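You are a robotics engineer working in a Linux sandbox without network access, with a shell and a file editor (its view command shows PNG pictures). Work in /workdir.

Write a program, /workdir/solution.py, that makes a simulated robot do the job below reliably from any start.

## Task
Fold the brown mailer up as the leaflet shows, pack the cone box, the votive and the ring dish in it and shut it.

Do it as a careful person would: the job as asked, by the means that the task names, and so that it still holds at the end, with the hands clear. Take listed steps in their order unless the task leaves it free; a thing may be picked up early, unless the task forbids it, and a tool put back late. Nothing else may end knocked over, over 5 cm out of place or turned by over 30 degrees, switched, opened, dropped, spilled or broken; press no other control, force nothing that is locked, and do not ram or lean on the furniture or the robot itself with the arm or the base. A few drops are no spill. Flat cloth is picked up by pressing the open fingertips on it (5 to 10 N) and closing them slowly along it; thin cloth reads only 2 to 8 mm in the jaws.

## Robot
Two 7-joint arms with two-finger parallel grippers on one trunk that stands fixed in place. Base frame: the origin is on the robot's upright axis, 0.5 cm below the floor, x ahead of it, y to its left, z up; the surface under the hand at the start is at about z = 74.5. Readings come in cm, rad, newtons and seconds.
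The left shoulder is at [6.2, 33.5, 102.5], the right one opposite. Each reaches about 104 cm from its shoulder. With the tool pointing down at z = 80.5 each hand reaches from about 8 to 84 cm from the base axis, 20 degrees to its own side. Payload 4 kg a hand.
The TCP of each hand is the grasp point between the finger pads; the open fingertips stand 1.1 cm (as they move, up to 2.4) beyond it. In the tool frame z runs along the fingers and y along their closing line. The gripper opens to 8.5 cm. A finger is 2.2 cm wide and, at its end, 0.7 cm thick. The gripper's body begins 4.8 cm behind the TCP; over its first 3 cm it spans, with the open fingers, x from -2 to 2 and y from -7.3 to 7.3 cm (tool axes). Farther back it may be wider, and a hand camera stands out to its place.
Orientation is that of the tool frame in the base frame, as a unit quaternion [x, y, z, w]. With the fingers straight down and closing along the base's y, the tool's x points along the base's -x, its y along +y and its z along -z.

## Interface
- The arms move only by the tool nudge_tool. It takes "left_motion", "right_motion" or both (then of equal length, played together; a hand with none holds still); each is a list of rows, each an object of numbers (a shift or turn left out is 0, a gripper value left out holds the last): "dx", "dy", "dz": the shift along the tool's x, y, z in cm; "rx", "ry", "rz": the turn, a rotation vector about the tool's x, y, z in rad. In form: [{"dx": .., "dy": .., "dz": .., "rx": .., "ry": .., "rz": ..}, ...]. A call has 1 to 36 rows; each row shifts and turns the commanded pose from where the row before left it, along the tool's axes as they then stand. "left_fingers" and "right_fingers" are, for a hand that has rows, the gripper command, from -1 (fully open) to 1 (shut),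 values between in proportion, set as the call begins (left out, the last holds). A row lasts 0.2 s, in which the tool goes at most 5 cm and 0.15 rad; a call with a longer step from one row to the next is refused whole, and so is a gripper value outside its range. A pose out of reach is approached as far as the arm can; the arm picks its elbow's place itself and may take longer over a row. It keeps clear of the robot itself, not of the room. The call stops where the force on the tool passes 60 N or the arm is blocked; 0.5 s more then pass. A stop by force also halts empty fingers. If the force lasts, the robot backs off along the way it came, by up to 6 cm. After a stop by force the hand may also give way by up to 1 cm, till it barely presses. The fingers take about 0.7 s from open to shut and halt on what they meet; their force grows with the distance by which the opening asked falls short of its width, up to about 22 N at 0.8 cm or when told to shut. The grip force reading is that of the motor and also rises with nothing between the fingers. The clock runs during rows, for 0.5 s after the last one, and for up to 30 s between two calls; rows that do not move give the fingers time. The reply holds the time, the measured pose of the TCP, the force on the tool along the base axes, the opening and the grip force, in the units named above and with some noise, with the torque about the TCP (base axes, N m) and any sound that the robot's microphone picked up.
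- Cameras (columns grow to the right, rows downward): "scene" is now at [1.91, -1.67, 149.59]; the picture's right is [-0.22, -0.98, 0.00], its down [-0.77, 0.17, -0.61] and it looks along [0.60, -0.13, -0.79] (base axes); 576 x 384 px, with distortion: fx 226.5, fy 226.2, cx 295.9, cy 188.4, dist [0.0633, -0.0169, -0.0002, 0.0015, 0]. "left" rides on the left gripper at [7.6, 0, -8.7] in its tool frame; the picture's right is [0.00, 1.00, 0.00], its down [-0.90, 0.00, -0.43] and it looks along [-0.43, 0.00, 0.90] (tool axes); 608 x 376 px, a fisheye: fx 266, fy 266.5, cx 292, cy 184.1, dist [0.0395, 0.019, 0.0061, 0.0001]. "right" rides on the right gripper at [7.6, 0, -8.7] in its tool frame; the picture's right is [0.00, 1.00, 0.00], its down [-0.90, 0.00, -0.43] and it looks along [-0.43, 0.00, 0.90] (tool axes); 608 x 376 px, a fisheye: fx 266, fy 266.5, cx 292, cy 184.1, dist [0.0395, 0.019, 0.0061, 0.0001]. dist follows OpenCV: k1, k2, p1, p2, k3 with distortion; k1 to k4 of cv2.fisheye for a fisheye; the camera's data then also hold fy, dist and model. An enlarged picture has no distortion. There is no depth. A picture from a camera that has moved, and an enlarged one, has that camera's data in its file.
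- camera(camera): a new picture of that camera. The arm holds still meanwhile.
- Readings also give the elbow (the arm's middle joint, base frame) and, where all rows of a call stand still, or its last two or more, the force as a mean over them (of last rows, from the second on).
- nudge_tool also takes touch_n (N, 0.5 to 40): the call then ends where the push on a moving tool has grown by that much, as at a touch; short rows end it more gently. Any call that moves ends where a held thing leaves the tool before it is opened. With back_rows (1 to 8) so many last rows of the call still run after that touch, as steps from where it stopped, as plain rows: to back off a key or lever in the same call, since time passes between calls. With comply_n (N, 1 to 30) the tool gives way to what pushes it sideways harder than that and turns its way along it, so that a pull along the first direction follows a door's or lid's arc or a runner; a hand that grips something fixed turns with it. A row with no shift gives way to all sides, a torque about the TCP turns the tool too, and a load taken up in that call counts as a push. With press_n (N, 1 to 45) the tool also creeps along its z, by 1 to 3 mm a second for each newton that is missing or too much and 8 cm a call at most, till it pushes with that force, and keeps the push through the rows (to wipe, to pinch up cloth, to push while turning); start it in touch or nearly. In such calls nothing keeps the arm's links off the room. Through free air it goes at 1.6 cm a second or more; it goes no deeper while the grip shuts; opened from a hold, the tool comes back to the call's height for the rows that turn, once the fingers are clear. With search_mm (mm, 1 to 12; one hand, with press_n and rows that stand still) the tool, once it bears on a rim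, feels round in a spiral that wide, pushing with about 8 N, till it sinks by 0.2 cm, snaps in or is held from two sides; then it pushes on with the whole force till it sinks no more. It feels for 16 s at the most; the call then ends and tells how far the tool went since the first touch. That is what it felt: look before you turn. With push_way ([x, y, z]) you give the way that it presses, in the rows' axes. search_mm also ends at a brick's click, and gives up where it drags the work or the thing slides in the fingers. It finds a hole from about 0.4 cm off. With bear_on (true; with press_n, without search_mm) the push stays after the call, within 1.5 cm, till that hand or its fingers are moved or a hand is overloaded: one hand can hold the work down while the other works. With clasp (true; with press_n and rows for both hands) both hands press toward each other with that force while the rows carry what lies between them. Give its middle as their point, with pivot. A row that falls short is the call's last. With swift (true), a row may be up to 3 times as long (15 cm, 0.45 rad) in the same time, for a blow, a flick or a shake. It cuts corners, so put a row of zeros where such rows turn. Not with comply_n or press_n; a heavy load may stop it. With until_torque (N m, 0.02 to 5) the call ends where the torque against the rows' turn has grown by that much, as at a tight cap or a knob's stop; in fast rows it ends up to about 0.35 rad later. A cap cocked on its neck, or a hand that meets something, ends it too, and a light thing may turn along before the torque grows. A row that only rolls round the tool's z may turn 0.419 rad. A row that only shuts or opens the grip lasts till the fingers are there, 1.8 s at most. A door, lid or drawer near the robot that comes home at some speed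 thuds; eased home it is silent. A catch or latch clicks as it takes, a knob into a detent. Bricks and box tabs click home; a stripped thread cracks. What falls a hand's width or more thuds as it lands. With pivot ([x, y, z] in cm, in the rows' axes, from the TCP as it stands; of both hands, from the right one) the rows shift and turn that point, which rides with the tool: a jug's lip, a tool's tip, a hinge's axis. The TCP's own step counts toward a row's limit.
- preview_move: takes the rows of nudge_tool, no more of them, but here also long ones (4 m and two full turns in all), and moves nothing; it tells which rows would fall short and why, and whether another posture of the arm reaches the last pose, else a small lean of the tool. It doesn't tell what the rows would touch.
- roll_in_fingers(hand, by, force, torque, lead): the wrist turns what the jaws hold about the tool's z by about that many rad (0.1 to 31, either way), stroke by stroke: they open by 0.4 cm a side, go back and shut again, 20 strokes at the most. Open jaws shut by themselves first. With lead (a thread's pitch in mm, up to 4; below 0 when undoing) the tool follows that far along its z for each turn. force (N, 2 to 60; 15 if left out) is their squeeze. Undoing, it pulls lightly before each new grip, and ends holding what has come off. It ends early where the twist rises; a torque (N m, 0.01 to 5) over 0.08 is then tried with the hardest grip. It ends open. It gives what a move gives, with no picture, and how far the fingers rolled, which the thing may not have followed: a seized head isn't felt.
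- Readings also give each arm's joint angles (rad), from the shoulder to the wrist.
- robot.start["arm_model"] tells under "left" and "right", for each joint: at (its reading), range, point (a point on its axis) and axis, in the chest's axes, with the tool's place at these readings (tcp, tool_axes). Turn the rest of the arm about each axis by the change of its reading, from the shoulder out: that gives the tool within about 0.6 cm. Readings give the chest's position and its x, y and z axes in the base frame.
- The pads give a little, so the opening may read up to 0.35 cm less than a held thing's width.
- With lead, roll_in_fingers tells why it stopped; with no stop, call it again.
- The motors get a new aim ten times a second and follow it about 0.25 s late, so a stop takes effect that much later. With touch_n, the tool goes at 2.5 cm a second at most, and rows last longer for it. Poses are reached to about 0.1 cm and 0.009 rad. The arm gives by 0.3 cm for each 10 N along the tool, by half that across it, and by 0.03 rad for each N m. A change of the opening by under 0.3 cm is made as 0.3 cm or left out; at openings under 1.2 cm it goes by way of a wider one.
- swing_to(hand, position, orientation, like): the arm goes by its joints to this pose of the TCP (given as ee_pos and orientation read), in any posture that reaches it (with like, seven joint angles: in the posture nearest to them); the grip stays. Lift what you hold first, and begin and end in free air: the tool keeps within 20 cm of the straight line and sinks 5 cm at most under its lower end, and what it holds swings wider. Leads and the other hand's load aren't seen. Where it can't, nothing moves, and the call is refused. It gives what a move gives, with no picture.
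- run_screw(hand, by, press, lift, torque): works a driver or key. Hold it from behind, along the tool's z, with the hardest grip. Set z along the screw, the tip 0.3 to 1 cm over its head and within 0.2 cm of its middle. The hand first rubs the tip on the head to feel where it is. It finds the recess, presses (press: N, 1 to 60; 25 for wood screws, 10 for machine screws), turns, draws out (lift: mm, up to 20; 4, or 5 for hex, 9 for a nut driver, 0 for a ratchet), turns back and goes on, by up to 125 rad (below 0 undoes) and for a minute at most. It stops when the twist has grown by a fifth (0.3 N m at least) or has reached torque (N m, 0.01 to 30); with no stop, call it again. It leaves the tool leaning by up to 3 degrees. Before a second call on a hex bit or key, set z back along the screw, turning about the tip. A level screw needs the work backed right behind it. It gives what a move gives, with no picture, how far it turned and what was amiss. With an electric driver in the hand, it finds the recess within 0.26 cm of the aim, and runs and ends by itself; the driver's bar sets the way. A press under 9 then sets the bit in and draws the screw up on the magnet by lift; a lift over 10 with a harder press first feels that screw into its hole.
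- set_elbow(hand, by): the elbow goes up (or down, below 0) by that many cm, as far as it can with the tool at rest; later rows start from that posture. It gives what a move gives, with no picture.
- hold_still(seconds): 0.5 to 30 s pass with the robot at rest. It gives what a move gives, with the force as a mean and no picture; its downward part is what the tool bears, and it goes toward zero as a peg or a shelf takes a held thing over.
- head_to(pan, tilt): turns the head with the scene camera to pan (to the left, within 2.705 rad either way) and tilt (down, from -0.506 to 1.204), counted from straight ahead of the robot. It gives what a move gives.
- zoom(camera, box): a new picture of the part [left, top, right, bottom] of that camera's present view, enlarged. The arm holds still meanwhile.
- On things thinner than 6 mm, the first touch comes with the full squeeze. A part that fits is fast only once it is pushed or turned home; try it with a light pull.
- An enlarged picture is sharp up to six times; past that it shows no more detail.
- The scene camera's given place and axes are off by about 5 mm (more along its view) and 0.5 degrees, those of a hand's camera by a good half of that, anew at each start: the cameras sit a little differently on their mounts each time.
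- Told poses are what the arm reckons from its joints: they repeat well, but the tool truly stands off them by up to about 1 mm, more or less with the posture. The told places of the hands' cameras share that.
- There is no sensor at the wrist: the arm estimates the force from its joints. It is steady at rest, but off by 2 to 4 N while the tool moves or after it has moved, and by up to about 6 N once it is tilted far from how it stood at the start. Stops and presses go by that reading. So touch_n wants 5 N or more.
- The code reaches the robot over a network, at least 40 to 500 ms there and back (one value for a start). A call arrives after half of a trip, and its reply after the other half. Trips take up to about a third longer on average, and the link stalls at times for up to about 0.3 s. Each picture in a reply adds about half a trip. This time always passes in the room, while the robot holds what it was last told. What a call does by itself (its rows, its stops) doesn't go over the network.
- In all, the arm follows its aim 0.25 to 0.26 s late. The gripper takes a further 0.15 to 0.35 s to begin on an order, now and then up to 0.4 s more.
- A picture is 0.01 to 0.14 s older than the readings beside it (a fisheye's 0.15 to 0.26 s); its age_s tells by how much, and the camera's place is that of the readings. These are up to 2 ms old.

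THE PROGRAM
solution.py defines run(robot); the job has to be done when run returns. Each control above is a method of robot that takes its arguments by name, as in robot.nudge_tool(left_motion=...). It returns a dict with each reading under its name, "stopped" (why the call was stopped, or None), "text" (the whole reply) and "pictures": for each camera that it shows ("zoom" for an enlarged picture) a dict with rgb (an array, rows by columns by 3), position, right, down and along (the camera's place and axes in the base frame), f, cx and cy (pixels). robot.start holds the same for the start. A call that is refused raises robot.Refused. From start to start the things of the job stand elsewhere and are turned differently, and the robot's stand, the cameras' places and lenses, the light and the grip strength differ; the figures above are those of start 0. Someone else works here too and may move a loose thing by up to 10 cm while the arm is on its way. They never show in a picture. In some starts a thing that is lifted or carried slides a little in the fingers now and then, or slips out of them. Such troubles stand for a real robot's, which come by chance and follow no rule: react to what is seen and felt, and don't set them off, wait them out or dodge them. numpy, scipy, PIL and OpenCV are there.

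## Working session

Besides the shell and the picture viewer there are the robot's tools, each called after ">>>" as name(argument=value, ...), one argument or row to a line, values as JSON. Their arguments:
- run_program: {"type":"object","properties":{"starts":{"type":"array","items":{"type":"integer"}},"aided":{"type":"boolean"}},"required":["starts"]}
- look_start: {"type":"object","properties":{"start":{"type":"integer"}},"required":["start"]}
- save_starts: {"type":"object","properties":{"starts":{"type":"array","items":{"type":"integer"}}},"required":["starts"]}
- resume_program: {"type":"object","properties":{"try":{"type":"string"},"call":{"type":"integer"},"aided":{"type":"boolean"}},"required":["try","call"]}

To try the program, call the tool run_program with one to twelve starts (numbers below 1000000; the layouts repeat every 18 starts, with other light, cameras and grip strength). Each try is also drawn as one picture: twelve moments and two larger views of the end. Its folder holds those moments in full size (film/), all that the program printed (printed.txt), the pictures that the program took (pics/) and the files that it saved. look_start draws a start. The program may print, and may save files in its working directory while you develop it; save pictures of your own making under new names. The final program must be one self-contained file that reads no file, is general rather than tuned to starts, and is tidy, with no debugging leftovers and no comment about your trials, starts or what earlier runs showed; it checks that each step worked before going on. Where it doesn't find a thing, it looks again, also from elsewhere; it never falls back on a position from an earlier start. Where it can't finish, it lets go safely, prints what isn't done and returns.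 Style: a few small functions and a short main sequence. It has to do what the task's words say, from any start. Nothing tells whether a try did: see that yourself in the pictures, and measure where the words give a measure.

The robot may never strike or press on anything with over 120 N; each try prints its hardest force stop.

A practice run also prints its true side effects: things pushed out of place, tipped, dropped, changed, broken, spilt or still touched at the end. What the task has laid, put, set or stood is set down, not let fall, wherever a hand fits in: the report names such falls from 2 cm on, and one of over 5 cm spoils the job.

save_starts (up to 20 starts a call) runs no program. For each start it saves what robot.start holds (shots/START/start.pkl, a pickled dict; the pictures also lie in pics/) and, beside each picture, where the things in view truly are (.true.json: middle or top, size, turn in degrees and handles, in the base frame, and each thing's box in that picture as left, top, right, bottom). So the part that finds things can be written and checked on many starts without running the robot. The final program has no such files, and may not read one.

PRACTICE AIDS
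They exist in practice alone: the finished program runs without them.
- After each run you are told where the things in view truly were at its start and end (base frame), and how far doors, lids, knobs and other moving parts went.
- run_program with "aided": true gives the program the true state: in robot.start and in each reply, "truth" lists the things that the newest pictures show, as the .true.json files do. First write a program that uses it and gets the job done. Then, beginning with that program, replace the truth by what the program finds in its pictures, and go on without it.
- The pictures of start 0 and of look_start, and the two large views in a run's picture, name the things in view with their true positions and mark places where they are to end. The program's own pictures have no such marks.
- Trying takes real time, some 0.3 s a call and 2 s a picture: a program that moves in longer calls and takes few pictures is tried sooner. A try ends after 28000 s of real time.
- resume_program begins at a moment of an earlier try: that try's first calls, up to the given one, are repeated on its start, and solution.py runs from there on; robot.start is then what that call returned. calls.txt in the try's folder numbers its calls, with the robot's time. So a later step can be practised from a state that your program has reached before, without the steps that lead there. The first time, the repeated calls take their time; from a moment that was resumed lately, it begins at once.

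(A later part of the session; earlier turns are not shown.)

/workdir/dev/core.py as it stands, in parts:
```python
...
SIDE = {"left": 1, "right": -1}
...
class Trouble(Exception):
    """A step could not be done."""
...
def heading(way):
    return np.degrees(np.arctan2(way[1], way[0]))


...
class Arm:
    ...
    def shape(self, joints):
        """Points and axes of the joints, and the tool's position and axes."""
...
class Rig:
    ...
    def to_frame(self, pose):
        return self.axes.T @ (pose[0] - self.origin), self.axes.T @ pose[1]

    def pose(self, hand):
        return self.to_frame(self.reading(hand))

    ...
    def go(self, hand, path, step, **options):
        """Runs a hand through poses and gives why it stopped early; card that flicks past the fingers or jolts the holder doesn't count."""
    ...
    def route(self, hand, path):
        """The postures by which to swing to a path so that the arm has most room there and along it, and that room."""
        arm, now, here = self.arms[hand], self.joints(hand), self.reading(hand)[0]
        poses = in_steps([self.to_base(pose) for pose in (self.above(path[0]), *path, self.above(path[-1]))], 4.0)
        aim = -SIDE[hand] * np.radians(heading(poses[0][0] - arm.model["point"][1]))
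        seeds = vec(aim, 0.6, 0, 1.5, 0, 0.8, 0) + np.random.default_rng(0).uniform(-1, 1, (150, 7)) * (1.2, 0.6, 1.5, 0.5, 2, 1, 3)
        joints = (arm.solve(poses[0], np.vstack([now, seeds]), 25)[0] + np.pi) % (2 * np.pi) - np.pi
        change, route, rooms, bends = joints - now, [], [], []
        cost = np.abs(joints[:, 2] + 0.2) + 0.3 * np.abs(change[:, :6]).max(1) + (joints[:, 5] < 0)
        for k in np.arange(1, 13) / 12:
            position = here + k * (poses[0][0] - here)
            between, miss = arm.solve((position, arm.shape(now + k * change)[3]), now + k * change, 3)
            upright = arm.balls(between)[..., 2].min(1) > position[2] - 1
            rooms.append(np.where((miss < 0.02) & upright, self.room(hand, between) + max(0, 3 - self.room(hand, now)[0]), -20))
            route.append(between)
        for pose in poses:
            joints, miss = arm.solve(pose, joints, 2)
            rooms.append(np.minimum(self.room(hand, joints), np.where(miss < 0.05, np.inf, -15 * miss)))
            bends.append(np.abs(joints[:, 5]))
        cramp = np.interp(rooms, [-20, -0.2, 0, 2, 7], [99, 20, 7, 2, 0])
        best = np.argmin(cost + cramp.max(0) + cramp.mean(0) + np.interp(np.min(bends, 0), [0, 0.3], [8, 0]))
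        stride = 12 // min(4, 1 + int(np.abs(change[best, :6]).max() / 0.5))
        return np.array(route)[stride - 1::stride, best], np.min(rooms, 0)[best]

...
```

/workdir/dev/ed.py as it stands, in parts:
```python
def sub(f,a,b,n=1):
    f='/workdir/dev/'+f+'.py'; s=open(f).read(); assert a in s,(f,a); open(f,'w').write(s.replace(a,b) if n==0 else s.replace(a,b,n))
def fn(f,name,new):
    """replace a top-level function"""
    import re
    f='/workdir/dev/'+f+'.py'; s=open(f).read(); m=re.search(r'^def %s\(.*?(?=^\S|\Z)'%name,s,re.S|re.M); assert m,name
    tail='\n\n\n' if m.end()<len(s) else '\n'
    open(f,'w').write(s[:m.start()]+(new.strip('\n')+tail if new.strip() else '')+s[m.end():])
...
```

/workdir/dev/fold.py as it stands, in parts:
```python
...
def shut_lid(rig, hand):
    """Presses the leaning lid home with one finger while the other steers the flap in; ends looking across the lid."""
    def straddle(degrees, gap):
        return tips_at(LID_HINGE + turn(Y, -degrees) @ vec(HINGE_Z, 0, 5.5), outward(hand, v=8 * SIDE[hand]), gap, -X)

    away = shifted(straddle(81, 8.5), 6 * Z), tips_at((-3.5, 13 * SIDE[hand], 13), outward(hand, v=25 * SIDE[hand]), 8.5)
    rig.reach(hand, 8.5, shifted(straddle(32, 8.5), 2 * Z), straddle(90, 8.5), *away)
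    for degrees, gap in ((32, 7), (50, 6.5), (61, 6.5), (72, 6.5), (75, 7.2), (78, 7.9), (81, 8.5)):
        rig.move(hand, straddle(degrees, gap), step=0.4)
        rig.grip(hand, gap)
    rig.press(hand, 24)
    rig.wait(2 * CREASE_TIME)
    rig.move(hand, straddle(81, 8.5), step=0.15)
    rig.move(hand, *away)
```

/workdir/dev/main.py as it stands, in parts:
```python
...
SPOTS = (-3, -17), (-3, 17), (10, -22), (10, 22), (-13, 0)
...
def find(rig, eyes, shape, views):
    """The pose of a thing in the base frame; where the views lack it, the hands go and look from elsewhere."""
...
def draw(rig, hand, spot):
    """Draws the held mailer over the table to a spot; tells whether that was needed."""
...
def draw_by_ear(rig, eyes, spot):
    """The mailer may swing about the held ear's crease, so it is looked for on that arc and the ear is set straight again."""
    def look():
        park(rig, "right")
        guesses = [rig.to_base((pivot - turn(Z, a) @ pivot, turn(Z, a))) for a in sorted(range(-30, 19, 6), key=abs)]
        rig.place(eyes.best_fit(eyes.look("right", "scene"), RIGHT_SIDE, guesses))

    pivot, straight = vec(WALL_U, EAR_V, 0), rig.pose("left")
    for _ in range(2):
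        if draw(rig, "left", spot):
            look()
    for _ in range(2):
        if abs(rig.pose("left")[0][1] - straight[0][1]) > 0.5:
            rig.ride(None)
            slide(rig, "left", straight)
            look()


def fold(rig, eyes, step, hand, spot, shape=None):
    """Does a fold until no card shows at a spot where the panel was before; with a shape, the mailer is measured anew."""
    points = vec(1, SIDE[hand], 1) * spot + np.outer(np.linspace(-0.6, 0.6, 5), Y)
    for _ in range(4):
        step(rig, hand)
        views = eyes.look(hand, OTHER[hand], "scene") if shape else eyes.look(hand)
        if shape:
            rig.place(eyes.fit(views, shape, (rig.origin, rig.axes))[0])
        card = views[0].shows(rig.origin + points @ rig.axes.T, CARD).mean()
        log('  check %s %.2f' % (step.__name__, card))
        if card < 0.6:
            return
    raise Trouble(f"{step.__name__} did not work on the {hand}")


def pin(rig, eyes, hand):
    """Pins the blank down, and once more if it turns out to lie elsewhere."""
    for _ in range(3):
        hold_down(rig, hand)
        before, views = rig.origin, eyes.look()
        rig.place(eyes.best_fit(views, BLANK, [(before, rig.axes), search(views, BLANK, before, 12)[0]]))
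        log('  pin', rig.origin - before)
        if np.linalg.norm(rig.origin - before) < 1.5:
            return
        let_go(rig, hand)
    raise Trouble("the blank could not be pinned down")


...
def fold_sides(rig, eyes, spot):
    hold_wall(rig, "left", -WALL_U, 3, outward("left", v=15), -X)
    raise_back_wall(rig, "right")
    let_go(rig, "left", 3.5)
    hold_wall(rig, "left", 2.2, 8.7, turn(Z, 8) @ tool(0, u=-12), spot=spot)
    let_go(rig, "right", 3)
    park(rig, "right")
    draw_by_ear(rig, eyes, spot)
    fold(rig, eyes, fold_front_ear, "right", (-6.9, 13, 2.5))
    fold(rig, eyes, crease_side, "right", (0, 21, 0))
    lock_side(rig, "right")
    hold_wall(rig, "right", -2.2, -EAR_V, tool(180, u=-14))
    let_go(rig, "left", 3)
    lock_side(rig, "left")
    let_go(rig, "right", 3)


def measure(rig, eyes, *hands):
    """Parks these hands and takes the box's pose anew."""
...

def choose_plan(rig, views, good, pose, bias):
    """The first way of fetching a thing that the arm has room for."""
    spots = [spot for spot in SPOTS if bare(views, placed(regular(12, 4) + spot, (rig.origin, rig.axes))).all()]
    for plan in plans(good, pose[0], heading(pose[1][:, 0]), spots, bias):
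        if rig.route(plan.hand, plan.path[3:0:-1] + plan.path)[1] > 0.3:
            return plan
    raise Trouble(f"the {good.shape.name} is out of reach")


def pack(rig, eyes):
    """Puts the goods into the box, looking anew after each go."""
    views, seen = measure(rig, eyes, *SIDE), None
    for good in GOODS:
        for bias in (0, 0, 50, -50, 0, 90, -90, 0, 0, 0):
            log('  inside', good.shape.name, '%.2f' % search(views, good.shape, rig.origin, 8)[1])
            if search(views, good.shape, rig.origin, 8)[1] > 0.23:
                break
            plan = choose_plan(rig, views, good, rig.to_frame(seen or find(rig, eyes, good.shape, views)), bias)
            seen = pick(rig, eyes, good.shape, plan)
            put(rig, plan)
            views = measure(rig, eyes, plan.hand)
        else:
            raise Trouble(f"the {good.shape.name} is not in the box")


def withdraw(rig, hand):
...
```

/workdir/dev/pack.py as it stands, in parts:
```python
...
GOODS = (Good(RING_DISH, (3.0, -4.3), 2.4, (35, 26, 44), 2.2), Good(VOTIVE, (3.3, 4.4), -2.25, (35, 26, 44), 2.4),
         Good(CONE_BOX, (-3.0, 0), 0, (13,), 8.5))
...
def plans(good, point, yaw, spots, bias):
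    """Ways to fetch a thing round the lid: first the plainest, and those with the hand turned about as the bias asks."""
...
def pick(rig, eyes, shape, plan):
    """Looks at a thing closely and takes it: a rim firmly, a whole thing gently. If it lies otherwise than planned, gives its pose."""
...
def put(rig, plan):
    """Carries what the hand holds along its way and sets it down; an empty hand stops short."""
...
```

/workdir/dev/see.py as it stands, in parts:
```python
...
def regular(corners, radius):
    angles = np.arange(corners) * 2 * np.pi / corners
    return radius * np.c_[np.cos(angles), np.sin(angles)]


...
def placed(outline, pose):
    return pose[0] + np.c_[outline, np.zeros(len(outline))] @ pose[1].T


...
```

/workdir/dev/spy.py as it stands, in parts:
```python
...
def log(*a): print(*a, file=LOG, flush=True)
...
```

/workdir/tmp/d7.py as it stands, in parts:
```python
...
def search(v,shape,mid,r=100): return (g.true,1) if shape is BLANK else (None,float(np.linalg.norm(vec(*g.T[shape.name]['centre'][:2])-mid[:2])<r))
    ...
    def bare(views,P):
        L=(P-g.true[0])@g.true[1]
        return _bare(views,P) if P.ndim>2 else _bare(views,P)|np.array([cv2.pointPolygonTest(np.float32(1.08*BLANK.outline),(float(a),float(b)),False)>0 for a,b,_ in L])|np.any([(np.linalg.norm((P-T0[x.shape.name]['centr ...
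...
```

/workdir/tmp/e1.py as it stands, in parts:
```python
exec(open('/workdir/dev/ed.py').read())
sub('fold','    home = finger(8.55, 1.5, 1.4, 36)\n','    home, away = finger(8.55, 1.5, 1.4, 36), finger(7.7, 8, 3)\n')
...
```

```bash
cd /workdir; cat dev/t7.py dev/ed.py; cat > tmp/e.py <<'E'
exec(open('/workdir/dev/ed.py').read())
sub('fold','((32, 7), (50, 6.5), (61, 6.5), (72, 6.5), (75, 7.2), (78, 7.9), (81, 8.5))','((32, 7), (48, 6.5), (57, 6), (68, 6), (72, 6.6), (75, 7.2), (78, 7.9), (81, 8.5))')
sub('main','if card < 0.6:','if card < 0.95:')
sub('main','crease_side, "right", (0, 21, 0))','crease_side, "right", (3.5, 21, 0))')
sub('main','''    for _ in range(2):
        if draw(''','''    for _ in range(3):
        if draw(''')
sub('core','-15 * miss','-2 * np.tanh(5 * miss)')
fn('main','choose_plan','''def choose_plan(rig, views, good, pose, bias, room):
    """The first way of fetching a thing that leaves the arm this much room, if there is one."""
    spots = [spot for spot in SPOTS if bare(views, placed(regular(12, 4) + spot, (rig.origin, rig.axes))).all()]
    return next((plan for plan in plans(good, pose[0], heading(pose[1][:, 0]), spots, bias)
                 if rig.route(plan.hand, plan.path[3:0:-1] + plan.path)[1] > room), None)
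''')
fn('main','pack','''def pack(rig, eyes):
    """Puts the goods into the box, looking anew after each go."""
    views, seen = measure(rig, eyes, *SIDE), None
    for good in GOODS:
        for bias, room in zip((0, 0, 50, -50, 0, 90, -90, 0, 0, 0), [0.3] * 3 + [-0.5] * 3 + [-1] * 4):
            log('  inside', good.shape.name, '%.2f' % search(views, good.shape, rig.origin, 8)[1])
            if search(views, good.shape, rig.origin, 8)[1] > 0.23:
                break
            plan = choose_plan(rig, views, good, rig.to_frame(seen or find(rig, eyes, good.shape, views)), bias, room)
            if plan:
                seen = pick(rig, eyes, good.shape, plan)
                put(rig, plan)
                views = measure(rig, eyes, plan.hand)
        else:
            raise Trouble(f"the {good.shape.name} is not in the box")
''')
E
python3 tmp/e.py; dev/b t7; dev/d18 | cut -c1-220
```

```text
def trial(g):
    _run(g.robot)
    log('END', *[f'{a}={b}' for a, b in g.robot.shown.items()])
def sub(f,a,b,n=1):
    f='/workdir/dev/'+f+'.py'; s=open(f).read(); assert a in s,(f,a); open(f,'w').write(s.replace(a,b) if n==0 else s.replace(a,b,n))
def fn(f,name,new):
    """replace a top-level function"""
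    import re
    f='/workdir/dev/'+f+'.py'; s=open(f).read(); m=re.search(r'^def %s\(.*?(?=^\S|\Z)'%name,s,re.S|re.M); assert m,name
    tail='\n\n\n' if m.end()<len(s) else '\n'
    open(f,'w').write(s[:m.start()]+(new.strip('\n')+tail if new.strip() else '')+s[m.end():])
def meth(f,name,new):
    import re
    f='/workdir/dev/'+f+'.py'; s=open(f).read(); m=re.search(r'^    def %s\(.*?(?=\n+    def |\n+\S|\n*\Z)'%name,s,re.S|re.M); assert m,name
    open(f,'w').write(s[:m.start()]+new.strip('\n')+s[m.end():])
0 [47 -16] > [53 -5] 5 S[53 -8]5 
1 [36 -20] > [47 -9] 5 S[47 -9]5 
2 [40 -21] > [53 -6] 5 S[53 -6]5 [cone r [-1 -40] y32 l10 STAGE [-3 -17]] 
3 [48 -6] > [53 -4] 5 S[53 -4]5 
4 [46 -16] > [53 -9] 5 S[53 -9]5 [cone r [-5 -39] y42 l10 STAGE [-3 -17]] 
5 [45 -10] > [53 -4] 5 S[53 -4]5 
6 [40 -19] > [51 -13] 10 S[51 -13]10 worst -2.3 job/fold_sides/park.r ('play', -2.3)
7 [47 -19] > [53 -4] 5 S[53 -4]5 [cone r [-3 -43] y92 l15 STAGE [-13 0]] 
8 [33 -9] > [52 -13] 5 S[49 -11]0 
9 [43 -7] > [53 -6] 5 S[53 -6]5 
10 [55 20] > [56 10] 5 S[56 12]15 roll_side.r 0.0 (mast, (0, 2.0)); wing.r 0.1 (wall, (0.1, 7.0)); worst -0.3 fold_sides/lock_side/roll_side.r ('mast', (-0.3, 2.0))
11 [43 -7] > [53 -4] 5 S[53 -4]5 
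12 [56 2] > [53 -4] 5 S[53 -1]5 
13 [56 2] > [53 -4] 5 S[53 -4]5 [ring r [17 -21] y22 l10 STAGE [-3 -17]] worst -1.8 job/survey/park.r ('wall', (-1.8, 3.0))
14 [51 -19] > [53 -4] 5 S[53 -4]5 [cone r [-8 -40] y38 l10 STAGE [-3 -17]] 
15 [52 -12] > [53 -4] 5 S[53 -4]5 
16 [38 -25] > [54 -13] 5 S[53 -16]5 
17 [44 -16] > [53 -4] 5 S[53 -4]5 
```

>>> run_program(
  starts=[72,80,46,48,85,86,88,91,94,97,101,107],
  aided=true,
)

```text
start 72: the program ran to its end; ended at 1523 s after 665 calls; force stops 0; side effects: none; picture: runs/086_start72/film.png
truly, at the start (base frame, cm): brown mailer middle [46.7, -16.1, 73.6], turned -86.0 degrees; cone box middle [60.7, -36.4, 74.4], turned -120.0 degrees; brown mailer inside top [47.1, -16.1, 73.7], turned -86.0 degrees; votive middle [53.0, 10.9, 74.5], turned -176.0 degrees; ring dish middle [70.8, -34.3, 74.3], turned 152.0 degrees; brown mailer left front ear middle [36.7, -4.8, 73.6], turned to -0.0 degrees (shut 90.0, open 0.0); brown mailer left inner wall middle [45.2, 3.2, 73.6], turned to 0.0 degrees (shut 90.0, open 0.0); brown mailer left wall top middle [45.5, -0.1, 73.6], turned to 0.0 degrees (shut 90.0, open 0.0); brown mailer left outer wall middle [45.7, -3.5, 73.6], turned to 0.0 degrees (shut 90.0, open 0.0); drain pin middle [42.8, 18.7, 76.2], turned -89.0 degrees; drain pin middle [47.6, 18.8, 76.2], turned -89.0 degrees; brown mailer left back ear middle [54.8, -3.5, 73.6], turned to 0.0 degrees (shut 90.0, open 0.0); brown mailer front wall middle [37.5, -16.8, 73.6], turned to 0.0 degrees (shut 90.0, open 0.0); pin block middle [47.6, 18.8, 74.5], turned -89.0 degrees; drain pin middle [52.4, 18.9, 76.2], turned -89.0 degrees; planter core middle [37.4, 26.1, 75.6], turned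 91.0 degrees
truly, at the end (base frame, cm): brown mailer middle [56.2, -6.0, 73.6], turned -87.0 degrees; cone box middle [53.0, -6.4, 74.7], turned -88.0 degrees; brown mailer left lid wing middle [55.5, 2.3, 81.2], turned to 92.0 degrees (shut 90.0, open 0.0); brown mailer tuck flap middle [50.0, -6.3, 85.0], turned to 64.6 degrees (shut 90.0, open 0.0); brown mailer left wall top middle [55.7, 3.2, 79.7], turned to 90.6 degrees (shut 90.0, open 0.0); brown mailer lid middle [57.3, -6.0, 83.0], turned to 54.5 degrees (shut 90.0, open 0.0); brown mailer left outer wall middle [55.7, 3.6, 76.6], turned to 89.6 degrees (shut 90.0, open 0.0); brown mailer left inner wall middle [55.8, 2.9, 76.7], turned to 88.7 degrees (shut 90.0, open 0.0); brown mailer right lid wing middle [56.4, -14.4, 81.2], turned to 92.5 degrees (shut 90.0, open 0.0); brown mailer right wall top middle [56.7, -15.3, 79.7], turned to 84.9 degrees (shut 90.0, open 0.0); drain pin middle [52.4, 18.9, 76.2], turned -89.0 degrees; brown mailer front wall middle [50.1, -6.3, 76.6], turned to 91.0 degrees (shut 90.0, open 0.0); drain pin middle [47.6, 18.8, 76.2], turned -89.0 degrees; drain pin middle [42.8, 18.7, 76.2], turned -89.0 degrees; pin block middle [47.6, 18.8, 74.5], turned -89.0 degrees; brown mailer right outer wall middle [56.8, -15.6, 76.6], turned to 89.6 degrees (shut 90.0, open 0.0)
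truly, parts that move: brown mailer left front ear turns from 90 (shut) to 0 (open) degrees: -0 at the start, -1.1 to 150.8 on the way, 89.6 at the end; brown mailer left inner wall turns from 90 (shut) to 0 (open) degrees: 0 at the start, 0 to 116.9 on the way, 88.7 at the end; brown mailer left wall top turns from 90 (shut) to 0 (open) degrees: 0 at the start, 0 to 92.1 on the way, 90.6 at the end; brown mailer left outer wall turns from 90 (shut) to 0 (open) degrees: 0 at the start, 0 to 90.4 on the way, 89.6 at the end; brown mailer left back ear turns from 90 (shut) to 0 (open) degrees: 0 at the start, 0 to 156.3 on the way, 89.5 at the end; brown mailer front wall turns from 90 (shut) to 0 (open) degrees: 0 at the start, 0 to 134.7 on the way, 91 at the end; brown mailer right inner wall turns from 90 (shut) to 0 (open) degrees: 0 at the start, 0 to 121.4 on the way, 94.4 at the end; brown mailer right wall top turns from 90 (shut) to 0 (open) degrees: 0 at the start, 0 to 90.3 on the way, 84.9 at the end
Not done: shutting the lid (shut_lid did not work on the left).

start 80: the program ran to its end; ended at 1041 s after 420 calls; force stops 0; side effects: none; picture: runs/086_start80/film.png
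truly, at the start (base frame, cm): brown mailer middle [33.3, -9.2, 74.1], turned -106.0 degrees; cone box middle [54.7, -34.8, 75.0], turned -14.0 degrees; brown mailer inside top [33.7, -9.3, 74.3], turned -106.0 degrees; votive middle [56.6, 5.5, 75.1], turned -136.0 degrees; ring dish middle [45.1, -40.0, 74.9], turned -51.0 degrees; brown mailer right back ear middle [38.6, -23.2, 74.1], turned to 0.0 degrees (shut 90.0, open 0.0); brown mailer right lid wing middle [47.9, -24.7, 74.1], turned to 0.0 degrees (shut 90.0, open 0.0); brown mailer right inner wall middle [27.8, -27.7, 74.1], turned to 0.0 degrees (shut 90.0, open 0.0); brown mailer right wall top middle [28.8, -24.6, 74.1], turned to 0.0 degrees (shut 90.0, open 0.0); brown mailer right outer wall middle [29.7, -21.3, 74.1], turned to 0.0 degrees (shut 90.0, open 0.0); brown mailer lid middle [50.8, -14.3, 74.1], turned to -0.0 degrees (shut 90.0, open 0.0); brown mailer back wall middle [42.1, -11.8, 74.1], turned to -0.0 degrees (shut 90.0, open 0.0); brown mailer left lid wing middle [53.9, -4.1, 74.1], turned to 0.0 degrees (shut 90.0, open 0.0); brown mailer tuck flap middle [59.1, -16.8, 74.1], turned to -0.0 degrees (shut 90.0, open 0.0); brown mailer left back ear middle [45.4, -0.3, 74.1], turned to 0.0 degrees (shut 90.0, open 0.0); brown mailer right front ear middle [21.2, -18.1, 74.1], turned to -0.0 degrees (shut 90.0, open 0.0)
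truly, at the end (base frame, cm): brown mailer middle [47.8, -10.8, 74.1], turned -97.0 degrees; cone box middle [55.0, -34.9, 75.0], turned -15.0 degrees; brown mailer inside top [48.1, -10.9, 74.3], turned -97.0 degrees; votive middle [51.0, -7.1, 75.4], turned -91.0 degrees; ring dish middle [49.8, -15.4, 75.2], turned -7.0 degrees; brown mailer right lid wing middle [52.8, -22.2, 86.3], turned to 0.0 degrees (shut 90.0, open 0.0); brown mailer left lid wing middle [55.3, -0.9, 86.3], turned to 0.1 degrees (shut 90.0, open 0.0); brown mailer tuck flap middle [54.1, -11.6, 94.9], turned to 0.0 degrees (shut 90.0, open 0.0); brown mailer left wall top middle [48.8, -1.6, 80.2], turned to 92.8 degrees (shut 90.0, open 0.0); brown mailer right wall top middle [46.7, -20.1, 80.3], turned to 83.3 degrees (shut 90.0, open 0.0); brown mailer lid middle [54.0, -11.6, 86.2], turned to -0.0 degrees (shut 90.0, open 0.0); brown mailer right back ear middle [50.1, -20.4, 77.1], turned to 89.5 degrees (shut 90.0, open 0.0); brown mailer left outer wall middle [48.9, -1.3, 77.2], turned to 89.6 degrees (shut 90.0, open 0.0); drain pin middle [43.5, 21.3, 76.8], turned -90.0 degrees; brown mailer right outer wall middle [46.6, -20.4, 77.2], turned to 89.6 degrees (shut 90.0, open 0.0); brown mailer left inner wall middle [48.8, -2.0, 77.2], turned to 86.5 degrees (shut 90.0, open 0.0)
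truly, parts that move: brown mailer right back ear turns from 90 (shut) to 0 (open) degrees: 0 at the start, 0 to 155 on the way, 89.5 at the end; brown mailer right lid wing turns from 90 (shut) to 0 (open) degrees: 0 at the start, 0 to 0 on the way, 0 at the end; brown mailer right inner wall turns from 90 (shut) to 0 (open) degrees: 0 at the start, 0 to 120.6 on the way, 95.9 at the end; brown mailer right wall top turns from 90 (shut) to 0 (open) degrees: 0 at the start, 0 to 87.8 on the way, 83.3 at the end; brown mailer right outer wall turns from 90 (shut) to 0 (open) degrees: 0 at the start, 0 to 90.4 on the way, 89.6 at the end; brown mailer lid turns from 90 (shut) to 0 (open) degrees: -0 at the start, -0 to -0 on the way, -0 at the end; brown mailer back wall turns from 90 (shut) to 0 (open) degrees: -0 at the start, -0 to 89.8 on the way, 89.3 at the end; brown mailer left lid wing turns from 90 (shut) to 0 (open) degrees: 0 at the start, 0 to 0.1 on the way, 0.1 at the end
Not done: packing the goods, shutting the lid (the right hand was stopped: stopped in row 2 (right hand): the arm was blocked (upper arm on something outside); the commanded pose is now the measured one).

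start 46: the program ran to its end; ended at 1482 s after 614 calls; force stops 1, the hardest at 64 N; side effects: none; picture: runs/086_start46/film.png
truly, at the start (base frame, cm): brown mailer middle [55.3, 20.2, 74.1], turned -71.0 degrees; cone box middle [76.7, 5.9, 75.0], turned 61.0 degrees; brown mailer inside top [55.7, 20.3, 74.3], turned -71.0 degrees; votive middle [57.6, 50.2, 75.1], turned -74.0 degrees; ring dish middle [89.3, 14.1, 74.9], turned 92.0 degrees; brown mailer right inner wall middle [61.5, 1.8, 74.1], turned to 0.0 degrees (shut 90.0, open 0.0); brown mailer right front ear middle [50.5, 5.9, 74.1], turned to -0.0 degrees (shut 90.0, open 0.0); brown mailer right wall top middle [60.4, 5.0, 74.1], turned to 0.0 degrees (shut 90.0, open 0.0); brown mailer right outer wall middle [59.3, 8.2, 74.1], turned to 0.0 degrees (shut 90.0, open 0.0); drain pin middle [37.7, 47.4, 76.8], turned -58.0 degrees; drain pin middle [41.7, 49.9, 76.8], turned -58.0 degrees; brown mailer left inner wall middle [49.2, 38.5, 74.1], turned to 0.0 degrees (shut 90.0, open 0.0); drain pin middle [45.8, 52.5, 76.8], turned -58.0 degrees; brown mailer left wall top middle [50.2, 35.4, 74.1], turned to 0.0 degrees (shut 90.0, open 0.0); pin block middle [41.7, 49.9, 75.1], turned -58.0 degrees; brown mailer left outer wall middle [51.3, 32.2, 74.1], turned to 0.0 degrees (shut 90.0, open 0.0)
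truly, at the end (base frame, cm): brown mailer left wall top middle [55.5, 19.7, 80.2], turned to 89.0 degrees (shut 90.0, open 0.0); brown mailer left lid wing middle [55.6, 18.8, 77.7], turned to 92.4 degrees (shut 90.0, open 0.0); brown mailer left outer wall middle [55.5, 20.0, 77.2], turned to 89.5 degrees (shut 90.0, open 0.0); brown mailer left inner wall middle [55.6, 19.3, 77.2], turned to 90.3 degrees (shut 90.0, open 0.0); brown mailer lid middle [56.4, 10.4, 80.0], turned to 91.0 degrees (shut 90.0, open 0.0); brown mailer front wall middle [50.2, 9.9, 77.1], turned to 89.1 degrees (shut 90.0, open 0.0); brown mailer tuck flap middle [50.5, 9.9, 77.0], turned to 88.6 degrees (shut 90.0, open 0.0); brown mailer back wall middle [62.4, 11.0, 77.2], turned to 91.3 degrees (shut 90.0, open 0.0); brown mailer right wall top middle [57.2, 1.2, 80.2], turned to 90.3 degrees (shut 90.0, open 0.0); brown mailer right lid wing middle [57.2, 2.0, 77.7], turned to 89.0 degrees (shut 90.0, open 0.0); brown mailer right inner wall middle [57.2, 1.6, 77.2], turned to 89.0 degrees (shut 90.0, open 0.0); brown mailer right outer wall middle [57.3, 0.9, 77.2], turned to 89.5 degrees (shut 90.0, open 0.0); pin block middle [41.7, 49.9, 75.1], turned -58.0 degrees; thumb nut middle [53.7, 58.1, 74.9], turned 122.0 degrees; planter core middle [36.0, 55.2, 76.2], turned 122.0 degrees; planter core middle [29.3, 50.9, 76.2], turned 122.0 degrees
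truly, parts that move: brown mailer right inner wall turns from 90 (shut) to 0 (open) degrees: 0 at the start, 0 to 126.5 on the way, 89 at the end; brown mailer right front ear turns from 90 (shut) to 0 (open) degrees: -0 at the start, -2.8 to 148.9 on the way, 89.5 at the end; brown mailer right wall top turns from 90 (shut) to 0 (open) degrees: 0 at the start, 0 to 94.8 on the way, 90.3 at the end; brown mailer right outer wall turns from 90 (shut) to 0 (open) degrees: 0 at the start, 0 to 90.5 on the way, 89.5 at the end; brown mailer left inner wall turns from 90 (shut) to 0 (open) degrees: 0 at the start, 0 to 111.1 on the way, 90.3 at the end; brown mailer left wall top turns from 90 (shut) to 0 (open) degrees: 0 at the start, 0 to 90.4 on the way, 89 at the end; brown mailer left outer wall turns from 90 (shut) to 0 (open) degrees: 0 at the start, 0 to 90.4 on the way, 89.5 at the end; brown mailer left front ear turns from 90 (shut) to 0 (open) degrees: -0 at the start, -2.8 to 146.3 on the way, 89.5 at the end
The mailer is folded, packed and shut.

start 48: the program ran to its end; ended at 1066 s after 456 calls; force stops 1, the hardest at 60 N; side effects: none; picture: runs/086_start48/film.png
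truly, at the start (base frame, cm): brown mailer middle [56.0, 1.7, 73.5], turned -73.0 degrees; cone box middle [81.6, -19.0, 74.3], turned 134.0 degrees; brown mailer inside top [56.4, 1.8, 73.6], turned -73.0 degrees; votive middle [70.2, 28.9, 74.4], turned 32.0 degrees; ring dish middle [56.6, -31.7, 74.2], turned -4.0 degrees; brown mailer right front ear middle [50.8, -12.4, 73.5], turned to -0.0 degrees (shut 90.0, open 0.0); drain pin middle [45.5, 30.9, 76.1], turned -76.0 degrees; drain pin middle [50.2, 32.1, 76.1], turned -76.0 degrees; brown mailer left inner wall middle [50.5, 20.2, 73.5], turned to 0.0 degrees (shut 90.0, open 0.0); drain pin middle [54.8, 33.3, 76.1], turned -76.0 degrees; brown mailer right inner wall middle [61.5, -16.9, 73.5], turned to 0.0 degrees (shut 90.0, open 0.0); brown mailer right wall top middle [60.6, -13.7, 73.5], turned to 0.0 degrees (shut 90.0, open 0.0); brown mailer left wall top middle [51.5, 17.0, 73.5], turned to 0.0 degrees (shut 90.0, open 0.0); brown mailer right outer wall middle [59.6, -10.5, 73.5], turned to 0.0 degrees (shut 90.0, open 0.0); pin block middle [50.2, 32.1, 74.4], turned -76.0 degrees; brown mailer left outer wall middle [52.4, 13.8, 73.5], turned to 0.0 degrees (shut 90.0, open 0.0)
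truly, at the end (base frame, cm): brown mailer middle [54.1, -1.9, 73.5], turned -83.0 degrees; cone box middle [81.6, -19.0, 74.3], turned 134.0 degrees; brown mailer inside top [54.4, -1.8, 73.6], turned -83.0 degrees; votive middle [70.2, 28.9, 74.4], turned 32.0 degrees; ring dish middle [56.6, -31.7, 74.2], turned -4.0 degrees; brown mailer left inner wall middle [52.1, 14.3, 80.4], turned to 22.7 degrees (shut 90.0, open 0.0); brown mailer left lid wing middle [67.8, 10.6, 81.7], turned to 0.1 degrees (shut 90.0, open 0.0); brown mailer right front ear middle [51.0, -12.0, 77.0], turned to 79.5 degrees (shut 90.0, open 0.0); brown mailer right back ear middle [61.6, -10.2, 77.5], turned to 91.1 degrees (shut 90.0, open 0.0); brown mailer right lid wing middle [70.5, -10.7, 81.7], turned to -1.3 degrees (shut 90.0, open 0.0); brown mailer tuck flap middle [75.5, 0.7, 87.4], turned to -1.0 degrees (shut 90.0, open 0.0); brown mailer left back ear middle [59.3, 8.1, 77.5], turned to 90.6 degrees (shut 90.0, open 0.0); brown mailer lid middle [69.0, 0.0, 81.6], turned to -0.4 degrees (shut 90.0, open 0.0); brown mailer left wall top middle [52.3, 12.6, 77.5], turned to 0.9 degrees (shut 90.0, open 0.0); brown mailer left front ear middle [48.7, 7.0, 77.0], turned to 85.4 degrees (shut 90.0, open 0.0); brown mailer right inner wall middle [55.6, -14.2, 74.6], turned to 84.0 degrees (shut 90.0, open 0.0)
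truly, parts that move: brown mailer right front ear turns from 90 (shut) to 0 (open) degrees: -0 at the start, -2.3 to 146.2 on the way, 79.5 at the end; brown mailer left inner wall turns from 90 (shut) to 0 (open) degrees: 0 at the start, 0 to 46.4 on the way, 22.7 at the end; brown mailer right inner wall turns from 90 (shut) to 0 (open) degrees: 0 at the start, 0 to 127.5 on the way, 84 at the end; brown mailer right wall top turns from 90 (shut) to 0 (open) degrees: 0 at the start, 0 to 124.8 on the way, 96.7 at the end; brown mailer left wall top turns from 90 (shut) to 0 (open) degrees: 0 at the start, 0 to 14.2 on the way, 0.9 at the end; brown mailer right outer wall turns from 90 (shut) to 0 (open) degrees: 0 at the start, -0.4 to 90.5 on the way, 9.7 at the end; brown mailer left outer wall turns from 90 (shut) to 0 (open) degrees: 0 at the start, 0 to 87.2 on the way, 38.7 at the end; brown mailer left front ear turns from 90 (shut) to 0 (open) degrees: -0 at the start, -2.3 to 147.8 on the way, 85.4 at the end
Not done: folding the mailer, packing the goods, shutting the lid (the right side's tabs did not click home).

start 85: the program ran to its end; ended at 997 s after 443 calls; force stops 5, the hardest at 70 N; side effects: none; picture: runs/086_start85/film.png
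truly, at the start (base frame, cm): brown mailer middle [55.6, 1.9, 73.6], turned -97.0 degrees; cone box middle [63.1, -28.3, 74.4], turned 76.0 degrees; brown mailer inside top [55.9, 1.9, 73.7], turned -97.0 degrees; votive middle [72.9, 19.2, 74.5], turned 92.0 degrees; ring dish middle [72.1, -23.5, 74.3], turned 87.0 degrees; brown mailer right inner wall middle [53.0, -17.3, 73.6], turned to 0.0 degrees (shut 90.0, open 0.0); brown mailer right wall top middle [53.5, -14.0, 73.6], turned to 0.0 degrees (shut 90.0, open 0.0); brown mailer right outer wall middle [53.9, -10.6, 73.6], turned to 0.0 degrees (shut 90.0, open 0.0); brown mailer right front ear middle [45.0, -8.8, 73.6], turned to -0.0 degrees (shut 90.0, open 0.0); brown mailer left front ear middle [48.1, 15.0, 73.6], turned to -0.0 degrees (shut 90.0, open 0.0); brown mailer right back ear middle [63.0, -11.1, 73.6], turned to 0.0 degrees (shut 90.0, open 0.0); brown mailer front wall middle [46.5, 3.1, 73.6], turned to 0.0 degrees (shut 90.0, open 0.0); brown mailer left outer wall middle [57.2, 14.5, 73.6], turned to 0.0 degrees (shut 90.0, open 0.0); brown mailer left wall top middle [57.6, 17.8, 73.6], turned to 0.0 degrees (shut 90.0, open 0.0); drain pin middle [46.3, 32.4, 76.2], turned -76.0 degrees; brown mailer left inner wall middle [58.1, 21.1, 73.6], turned to 0.0 degrees (shut 90.0, open 0.0)
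truly, at the end (base frame, cm): brown mailer middle [56.3, -4.1, 78.0], turned -87.0 degrees; cone box middle [63.1, -28.3, 74.4], turned 76.0 degrees; brown mailer inside top [56.7, -4.1, 77.8], turned -87.0 degrees; votive middle [72.9, 19.2, 74.5], turned 92.0 degrees; ring dish middle [72.1, -23.5, 74.3], turned 87.0 degrees; brown mailer right front ear middle [56.4, -13.2, 83.6], turned to 92.6 degrees (shut 90.0, open 0.0); brown mailer front wall middle [53.6, -4.2, 85.1], turned to 73.6 degrees (shut 90.0, open 0.0); brown mailer left front ear middle [55.5, 5.3, 83.6], turned to 86.1 degrees (shut 90.0, open 0.0); brown mailer left inner wall middle [60.8, 12.0, 82.9], turned to 26.5 degrees (shut 90.0, open 0.0); brown mailer right inner wall middle [57.8, -16.3, 78.9], turned to 71.9 degrees (shut 90.0, open 0.0); brown mailer right outer wall middle [57.4, -16.7, 78.5], turned to 12.1 degrees (shut 90.0, open 0.0); brown mailer left wall top middle [58.7, 10.5, 80.9], turned to 0.9 degrees (shut 90.0, open 0.0); brown mailer left outer wall middle [57.2, 7.9, 79.4], turned to 39.8 degrees (shut 90.0, open 0.0); brown mailer right back ear middle [63.9, -13.0, 76.3], turned to 90.2 degrees (shut 90.0, open 0.0); brown mailer left back ear middle [63.1, 5.4, 76.3], turned to 91.5 degrees (shut 90.0, open 0.0); brown mailer back wall middle [63.6, -3.8, 73.6], turned to 46.5 degrees (shut 90.0, open 0.0)
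truly, parts that move: brown mailer right inner wall turns from 90 (shut) to 0 (open) degrees: 0 at the start, -18.6 to 121.7 on the way, 71.9 at the end; brown mailer right wall top turns from 90 (shut) to 0 (open) degrees: 0 at the start, 0 to 140.6 on the way, 106.8 at the end; brown mailer right outer wall turns from 90 (shut) to 0 (open) degrees: 0 at the start, 0 to 90.5 on the way, 12.1 at the end; brown mailer right front ear turns from 90 (shut) to 0 (open) degrees: -0 at the start, -2.7 to 149.4 on the way, 92.6 at the end; brown mailer left front ear turns from 90 (shut) to 0 (open) degrees: -0 at the start, -2.7 to 148.3 on the way, 86.1 at the end; brown mailer right back ear turns from 90 (shut) to 0 (open) degrees: 0 at the start, 0 to 154.3 on the way, 90.2 at the end; brown mailer front wall turns from 90 (shut) to 0 (open) degrees: 0 at the start, 0 to 135.8 on the way, 73.6 at the end; brown mailer left outer wall turns from 90 (shut) to 0 (open) degrees: 0 at the start, 0 to 82.2 on the way, 39.8 at the end
Not done: folding the mailer, packing the goods, shutting the lid (the right hand was stopped: stopped in row 2 (right hand): the force on the tool passed its limit at 70 N (the readings are from after the stop); the commanded pose is now the measured one).

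start 86: the program ran to its end; ended at 1037 s after 464 calls; force stops 2, the hardest at 62 N; side effects: none; picture: runs/086_start86/film.png
truly, at the start (base frame, cm): brown mailer middle [51.0, -18.6, 74.1], turned -125.0 degrees; cone box middle [48.5, -44.4, 75.0], turned -47.0 degrees; brown mailer inside top [51.3, -18.8, 74.3], turned -125.0 degrees; votive middle [74.3, -0.1, 75.1], turned 149.0 degrees; ring dish middle [58.8, -47.3, 74.9], turned 133.0 degrees; brown mailer left front ear middle [50.6, -3.6, 74.1], turned to -0.0 degrees (shut 90.0, open 0.0); brown mailer front wall middle [43.5, -13.3, 74.1], turned to 0.0 degrees (shut 90.0, open 0.0); brown mailer right inner wall middle [39.8, -34.4, 74.1], turned to 0.0 degrees (shut 90.0, open 0.0); brown mailer right wall top middle [41.7, -31.7, 74.1], turned to 0.0 degrees (shut 90.0, open 0.0); brown mailer right front ear middle [36.6, -23.1, 74.1], turned to -0.0 degrees (shut 90.0, open 0.0); drain pin middle [54.7, 16.5, 76.8], turned -96.0 degrees; brown mailer right outer wall middle [43.6, -28.9, 74.1], turned to 0.0 degrees (shut 90.0, open 0.0); brown mailer left outer wall middle [58.3, -8.3, 74.1], turned to 0.0 degrees (shut 90.0, open 0.0); drain pin middle [59.4, 16.0, 76.8], turned -96.0 degrees; brown mailer left wall top middle [60.3, -5.5, 74.1], turned to 0.0 degrees (shut 90.0, open 0.0); planter core middle [50.3, 24.5, 76.2], turned 84.0 degrees
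truly, at the end (base frame, cm): brown mailer middle [54.5, -4.0, 74.1], turned -86.0 degrees; cone box middle [48.5, -44.4, 75.0], turned -47.0 degrees; brown mailer inside top [54.9, -4.0, 74.3], turned -86.0 degrees; ring dish middle [58.8, -47.3, 74.9], turned 133.0 degrees; brown mailer left inner wall middle [53.3, 12.2, 81.0], turned to 21.4 degrees (shut 90.0, open 0.0); brown mailer right front ear middle [50.6, -13.6, 77.9], turned to 89.5 degrees (shut 90.0, open 0.0); brown mailer left lid wing middle [68.8, 7.8, 82.4], turned to 0.0 degrees (shut 90.0, open 0.0); brown mailer right back ear middle [61.6, -12.7, 78.1], turned to 91.6 degrees (shut 90.0, open 0.0); brown mailer tuck flap middle [75.9, -2.4, 88.2], turned to -0.0 degrees (shut 90.0, open 0.0); brown mailer left back ear middle [60.2, 5.6, 78.1], turned to 92.2 degrees (shut 90.0, open 0.0); brown mailer lid middle [69.5, -2.9, 82.3], turned to -0.5 degrees (shut 90.0, open 0.0); brown mailer left wall top middle [53.4, 10.6, 78.2], turned to 2.3 degrees (shut 90.0, open 0.0); brown mailer right lid wing middle [70.5, -13.5, 82.4], turned to -1.3 degrees (shut 90.0, open 0.0); brown mailer left front ear middle [49.1, 5.1, 77.9], turned to 85.3 degrees (shut 90.0, open 0.0); brown mailer right inner wall middle [55.5, -16.3, 75.4], turned to 70.9 degrees (shut 90.0, open 0.0); brown mailer front wall middle [47.3, -4.6, 76.9], turned to 68.3 degrees (shut 90.0, open 0.0)
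truly, parts that move: brown mailer left front ear turns from 90 (shut) to 0 (open) degrees: -0 at the start, -2.3 to 148.8 on the way, 85.3 at the end; brown mailer front wall turns from 90 (shut) to 0 (open) degrees: 0 at the start, 0 to 135.5 on the way, 68.3 at the end; brown mailer right inner wall turns from 90 (shut) to 0 (open) degrees: 0 at the start, -10 to 125.9 on the way, 70.9 at the end; brown mailer right wall top turns from 90 (shut) to 0 (open) degrees: 0 at the start, 0 to 131.9 on the way, 104.9 at the end; brown mailer right front ear turns from 90 (shut) to 0 (open) degrees: -0 at the start, -2.3 to 150.4 on the way, 89.5 at the end; brown mailer right outer wall turns from 90 (shut) to 0 (open) degrees: 0 at the start, 0 to 90.5 on the way, 7.6 at the end; brown mailer left outer wall turns from 90 (shut) to 0 (open) degrees: 0 at the start, 0 to 86.5 on the way, 38.4 at the end; brown mailer left wall top turns from 90 (shut) to 0 (open) degrees: 0 at the start, 0 to 14.2 on the way, 2.3 at the end
Not done: folding the mailer, packing the goods, shutting the lid (the right side's tabs did not click home).

start 88: the program ran to its end; ended at 1012 s after 444 calls; force stops 5, the hardest at 68 N; side effects: none; picture: runs/086_start88/film.png
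truly, at the start (base frame, cm): brown mailer middle [48.3, -25.3, 74.8], turned -62.0 degrees; cone box middle [45.9, -50.3, 75.7], turned 48.0 degrees; brown mailer inside top [48.7, -25.1, 75.0], turned -62.0 degrees; votive middle [60.6, 2.1, 75.8], turned 135.0 degrees; ring dish middle [72.2, -43.6, 75.6], turned 171.0 degrees; brown mailer left inner wall middle [39.2, -8.2, 74.8], turned to 0.0 degrees (shut 90.0, open 0.0); brown mailer left wall top middle [40.8, -11.1, 74.8], turned to 0.0 degrees (shut 90.0, open 0.0); brown mailer left outer wall middle [42.4, -14.1, 74.8], turned to 0.0 degrees (shut 90.0, open 0.0); drain pin middle [50.2, 11.7, 77.5], turned -93.0 degrees; brown mailer left back ear middle [50.7, -10.5, 74.8], turned to 0.0 degrees (shut 90.0, open 0.0); brown mailer left front ear middle [34.7, -18.9, 74.8], turned to -0.0 degrees (shut 90.0, open 0.0); brown mailer right front ear middle [45.9, -40.1, 74.8], turned to -0.0 degrees (shut 90.0, open 0.0); drain pin middle [55.0, 11.4, 77.5], turned -93.0 degrees; brown mailer front wall middle [40.2, -29.6, 74.8], turned to 0.0 degrees (shut 90.0, open 0.0); planter core middle [45.4, 19.4, 76.9], turned 87.0 degrees; pin block middle [55.0, 11.4, 75.8], turned -93.0 degrees
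truly, at the end (base frame, cm): brown mailer middle [53.4, -17.0, 74.8], turned -86.0 degrees; cone box middle [45.9, -50.3, 75.7], turned 48.0 degrees; brown mailer inside top [53.8, -17.0, 75.0], turned -86.0 degrees; votive middle [60.6, 2.1, 75.8], turned 135.0 degrees; ring dish middle [72.2, -43.6, 75.6], turned 171.0 degrees; brown mailer left inner wall middle [52.2, -0.8, 81.8], turned to 22.4 degrees (shut 90.0, open 0.0); brown mailer right front ear middle [49.5, -26.5, 78.5], turned to 90.1 degrees (shut 90.0, open 0.0); brown mailer left lid wing middle [67.5, -5.3, 83.4], turned to 0.0 degrees (shut 90.0, open 0.0); brown mailer tuck flap middle [74.3, -15.5, 89.3], turned to -0.0 degrees (shut 90.0, open 0.0); brown mailer right back ear middle [60.3, -25.8, 78.9], turned to 90.3 degrees (shut 90.0, open 0.0); brown mailer lid middle [68.1, -16.0, 83.3], turned to -0.2 degrees (shut 90.0, open 0.0); brown mailer right lid wing middle [69.0, -26.7, 83.3], turned to -1.3 degrees (shut 90.0, open 0.0); brown mailer left back ear middle [59.0, -7.4, 78.9], turned to 91.0 degrees (shut 90.0, open 0.0); brown mailer left wall top middle [52.4, -2.5, 79.0], turned to 0.5 degrees (shut 90.0, open 0.0); brown mailer right inner wall middle [54.2, -29.2, 76.1], turned to 69.8 degrees (shut 90.0, open 0.0); brown mailer left front ear middle [48.3, -7.9, 78.5], turned to 87.0 degrees (shut 90.0, open 0.0)
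truly, parts that move: brown mailer left inner wall turns from 90 (shut) to 0 (open) degrees: 0 at the start, 0 to 47.4 on the way, 22.4 at the end; brown mailer left wall top turns from 90 (shut) to 0 (open) degrees: 0 at the start, 0 to 14 on the way, 0.5 at the end; brown mailer left outer wall turns from 90 (shut) to 0 (open) degrees: 0 at the start, 0 to 88.6 on the way, 39.5 at the end; brown mailer left back ear turns from 90 (shut) to 0 (open) degrees: 0 at the start, 0 to 156.4 on the way, 91 at the end; brown mailer left front ear turns from 90 (shut) to 0 (open) degrees: -0 at the start, -0 to 149.7 on the way, 87 at the end; brown mailer right front ear turns from 90 (shut) to 0 (open) degrees: -0 at the start, -0 to 148.7 on the way, 90.1 at the end; brown mailer front wall turns from 90 (shut) to 0 (open) degrees: 0 at the start, 0 to 132.3 on the way, 71.7 at the end; brown mailer left lid wing turns from 90 (shut) to 0 (open) degrees: 0 at the start, 0 to 0 on the way, 0 at the end
Not done: folding the mailer, packing the goods, shutting the lid (the right side's tabs did not click home).

start 91: the program ran to its end; ended at 1403 s after 577 calls; force stops 0; side effects: none; picture: runs/086_start91/film.png
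truly, at the start (base frame, cm): brown mailer middle [36.2, -20.2, 73.6], turned -128.0 degrees; cone box middle [62.1, -47.1, 74.4], turned -87.0 degrees; brown mailer inside top [36.5, -20.5, 73.7], turned -128.0 degrees; votive middle [62.3, -8.5, 74.5], turned -137.0 degrees; ring dish middle [40.0, -49.4, 74.3], turned 12.0 degrees; brown mailer right lid wing middle [44.2, -39.9, 73.6], turned to 0.0 degrees (shut 90.0, open 0.0); brown mailer left front ear middle [36.3, -5.2, 73.6], turned to -0.0 degrees (shut 90.0, open 0.0); brown mailer right back ear middle [36.0, -35.3, 73.6], turned to 0.0 degrees (shut 90.0, open 0.0); brown mailer left wall top middle [46.0, -7.5, 73.6], turned to 0.0 degrees (shut 90.0, open 0.0); brown mailer left outer wall middle [43.9, -10.2, 73.6], turned to 0.0 degrees (shut 90.0, open 0.0); brown mailer left inner wall middle [48.0, -4.9, 73.6], turned to 0.0 degrees (shut 90.0, open 0.0); brown mailer tuck flap middle [57.5, -36.7, 73.6], turned to -0.0 degrees (shut 90.0, open 0.0); drain pin middle [44.1, 13.1, 76.2], turned -99.0 degrees; brown mailer lid middle [50.6, -31.4, 73.6], turned to -0.0 degrees (shut 90.0, open 0.0); drain pin middle [48.9, 12.4, 76.2], turned -99.0 degrees; brown mailer front wall middle [28.9, -14.6, 73.6], turned to 0.0 degrees (shut 90.0, open 0.0)
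truly, at the end (base frame, cm): brown mailer left wall top middle [47.5, 0.7, 79.7], turned to 89.9 degrees (shut 90.0, open 0.0); brown mailer left outer wall middle [47.4, 1.0, 76.7], turned to 89.5 degrees (shut 90.0, open 0.0); brown mailer left lid wing middle [47.6, -0.2, 77.2], turned to 92.0 degrees (shut 90.0, open 0.0); brown mailer left inner wall middle [47.5, 0.3, 76.7], turned to 89.4 degrees (shut 90.0, open 0.0); drain pin middle [44.1, 13.1, 76.2], turned -99.0 degrees; drain pin middle [48.9, 12.4, 76.2], turned -99.0 degrees; pin block middle [48.9, 12.4, 74.5], turned -99.0 degrees; brown mailer lid middle [48.5, -8.5, 79.4], turned to 91.0 degrees (shut 90.0, open 0.0); drain pin middle [53.6, 11.7, 76.2], turned -99.0 degrees; brown mailer front wall middle [42.3, -9.2, 76.6], turned to 89.1 degrees (shut 90.0, open 0.0); brown mailer tuck flap middle [42.6, -9.2, 76.5], turned to 88.6 degrees (shut 90.0, open 0.0); brown mailer back wall middle [54.5, -7.9, 76.6], turned to 91.3 degrees (shut 90.0, open 0.0); planter core middle [48.0, 20.1, 75.6], turned 81.0 degrees; planter core middle [40.1, 21.3, 75.6], turned 81.0 degrees; planter core middle [55.9, 18.9, 75.6], turned 81.0 degrees; brown mailer right wall top middle [49.4, -17.8, 79.7], turned to 84.8 degrees (shut 90.0, open 0.0)
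truly, parts that move: brown mailer right lid wing turns from 90 (shut) to 0 (open) degrees: 0 at the start, -1.8 to 160.5 on the way, 94.4 at the end; brown mailer left front ear turns from 90 (shut) to 0 (open) degrees: -0 at the start, -5.1 to 150.5 on the way, 89.5 at the end; brown mailer right back ear turns from 90 (shut) to 0 (open) degrees: 0 at the start, 0 to 155.3 on the way, 89.5 at the end; brown mailer left wall top turns from 90 (shut) to 0 (open) degrees: 0 at the start, 0 to 91.3 on the way, 89.9 at the end; brown mailer left outer wall turns from 90 (shut) to 0 (open) degrees: 0 at the start, 0 to 90.4 on the way, 89.5 at the end; brown mailer left inner wall turns from 90 (shut) to 0 (open) degrees: 0 at the start, 0 to 109.2 on the way, 89.4 at the end; brown mailer tuck flap turns from 90 (shut) to 0 (open) degrees: -0 at the start, -0 to 143.1 on the way, 88.6 at the end; brown mailer lid turns from 90 (shut) to 0 (open) degrees: -0 at the start, -6.9 to 91 on the way, 91 at the end
The mailer is folded, packed and shut.

start 94: the program ran to its end; ended at 1597 s after 583 calls; force stops 0; side effects: none; picture: runs/086_start94/film.png
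truly, at the start (base frame, cm): brown mailer middle [45.5, -16.1, 75.0], turned -107.0 degrees; cone box middle [51.3, -48.5, 75.9], turned -43.0 degrees; brown mailer inside top [45.9, -16.2, 75.2], turned -107.0 degrees; votive middle [70.4, -2.8, 76.0], turned -164.0 degrees; ring dish middle [64.6, -42.7, 75.8], turned 109.0 degrees; drain pin middle [54.0, 10.3, 77.7], turned -101.0 degrees; drain pin middle [58.7, 9.4, 77.7], turned -101.0 degrees; drain pin middle [49.3, 11.2, 77.7], turned -101.0 degrees; pin block middle [54.0, 10.3, 76.0], turned -101.0 degrees; brown mailer left inner wall middle [51.3, 2.4, 75.0], turned to 0.0 degrees (shut 90.0, open 0.0); brown mailer left wall top middle [50.3, -0.8, 75.0], turned to 0.0 degrees (shut 90.0, open 0.0); brown mailer left outer wall middle [49.3, -4.0, 75.0], turned to 0.0 degrees (shut 90.0, open 0.0); planter core middle [53.4, 18.0, 77.1], turned 79.0 degrees; planter core middle [61.3, 16.5, 77.1], turned 79.0 degrees; brown mailer left back ear middle [57.8, -7.3, 75.0], turned to 0.0 degrees (shut 90.0, open 0.0); thumb nut middle [68.3, 8.0, 75.8], turned 79.0 degrees
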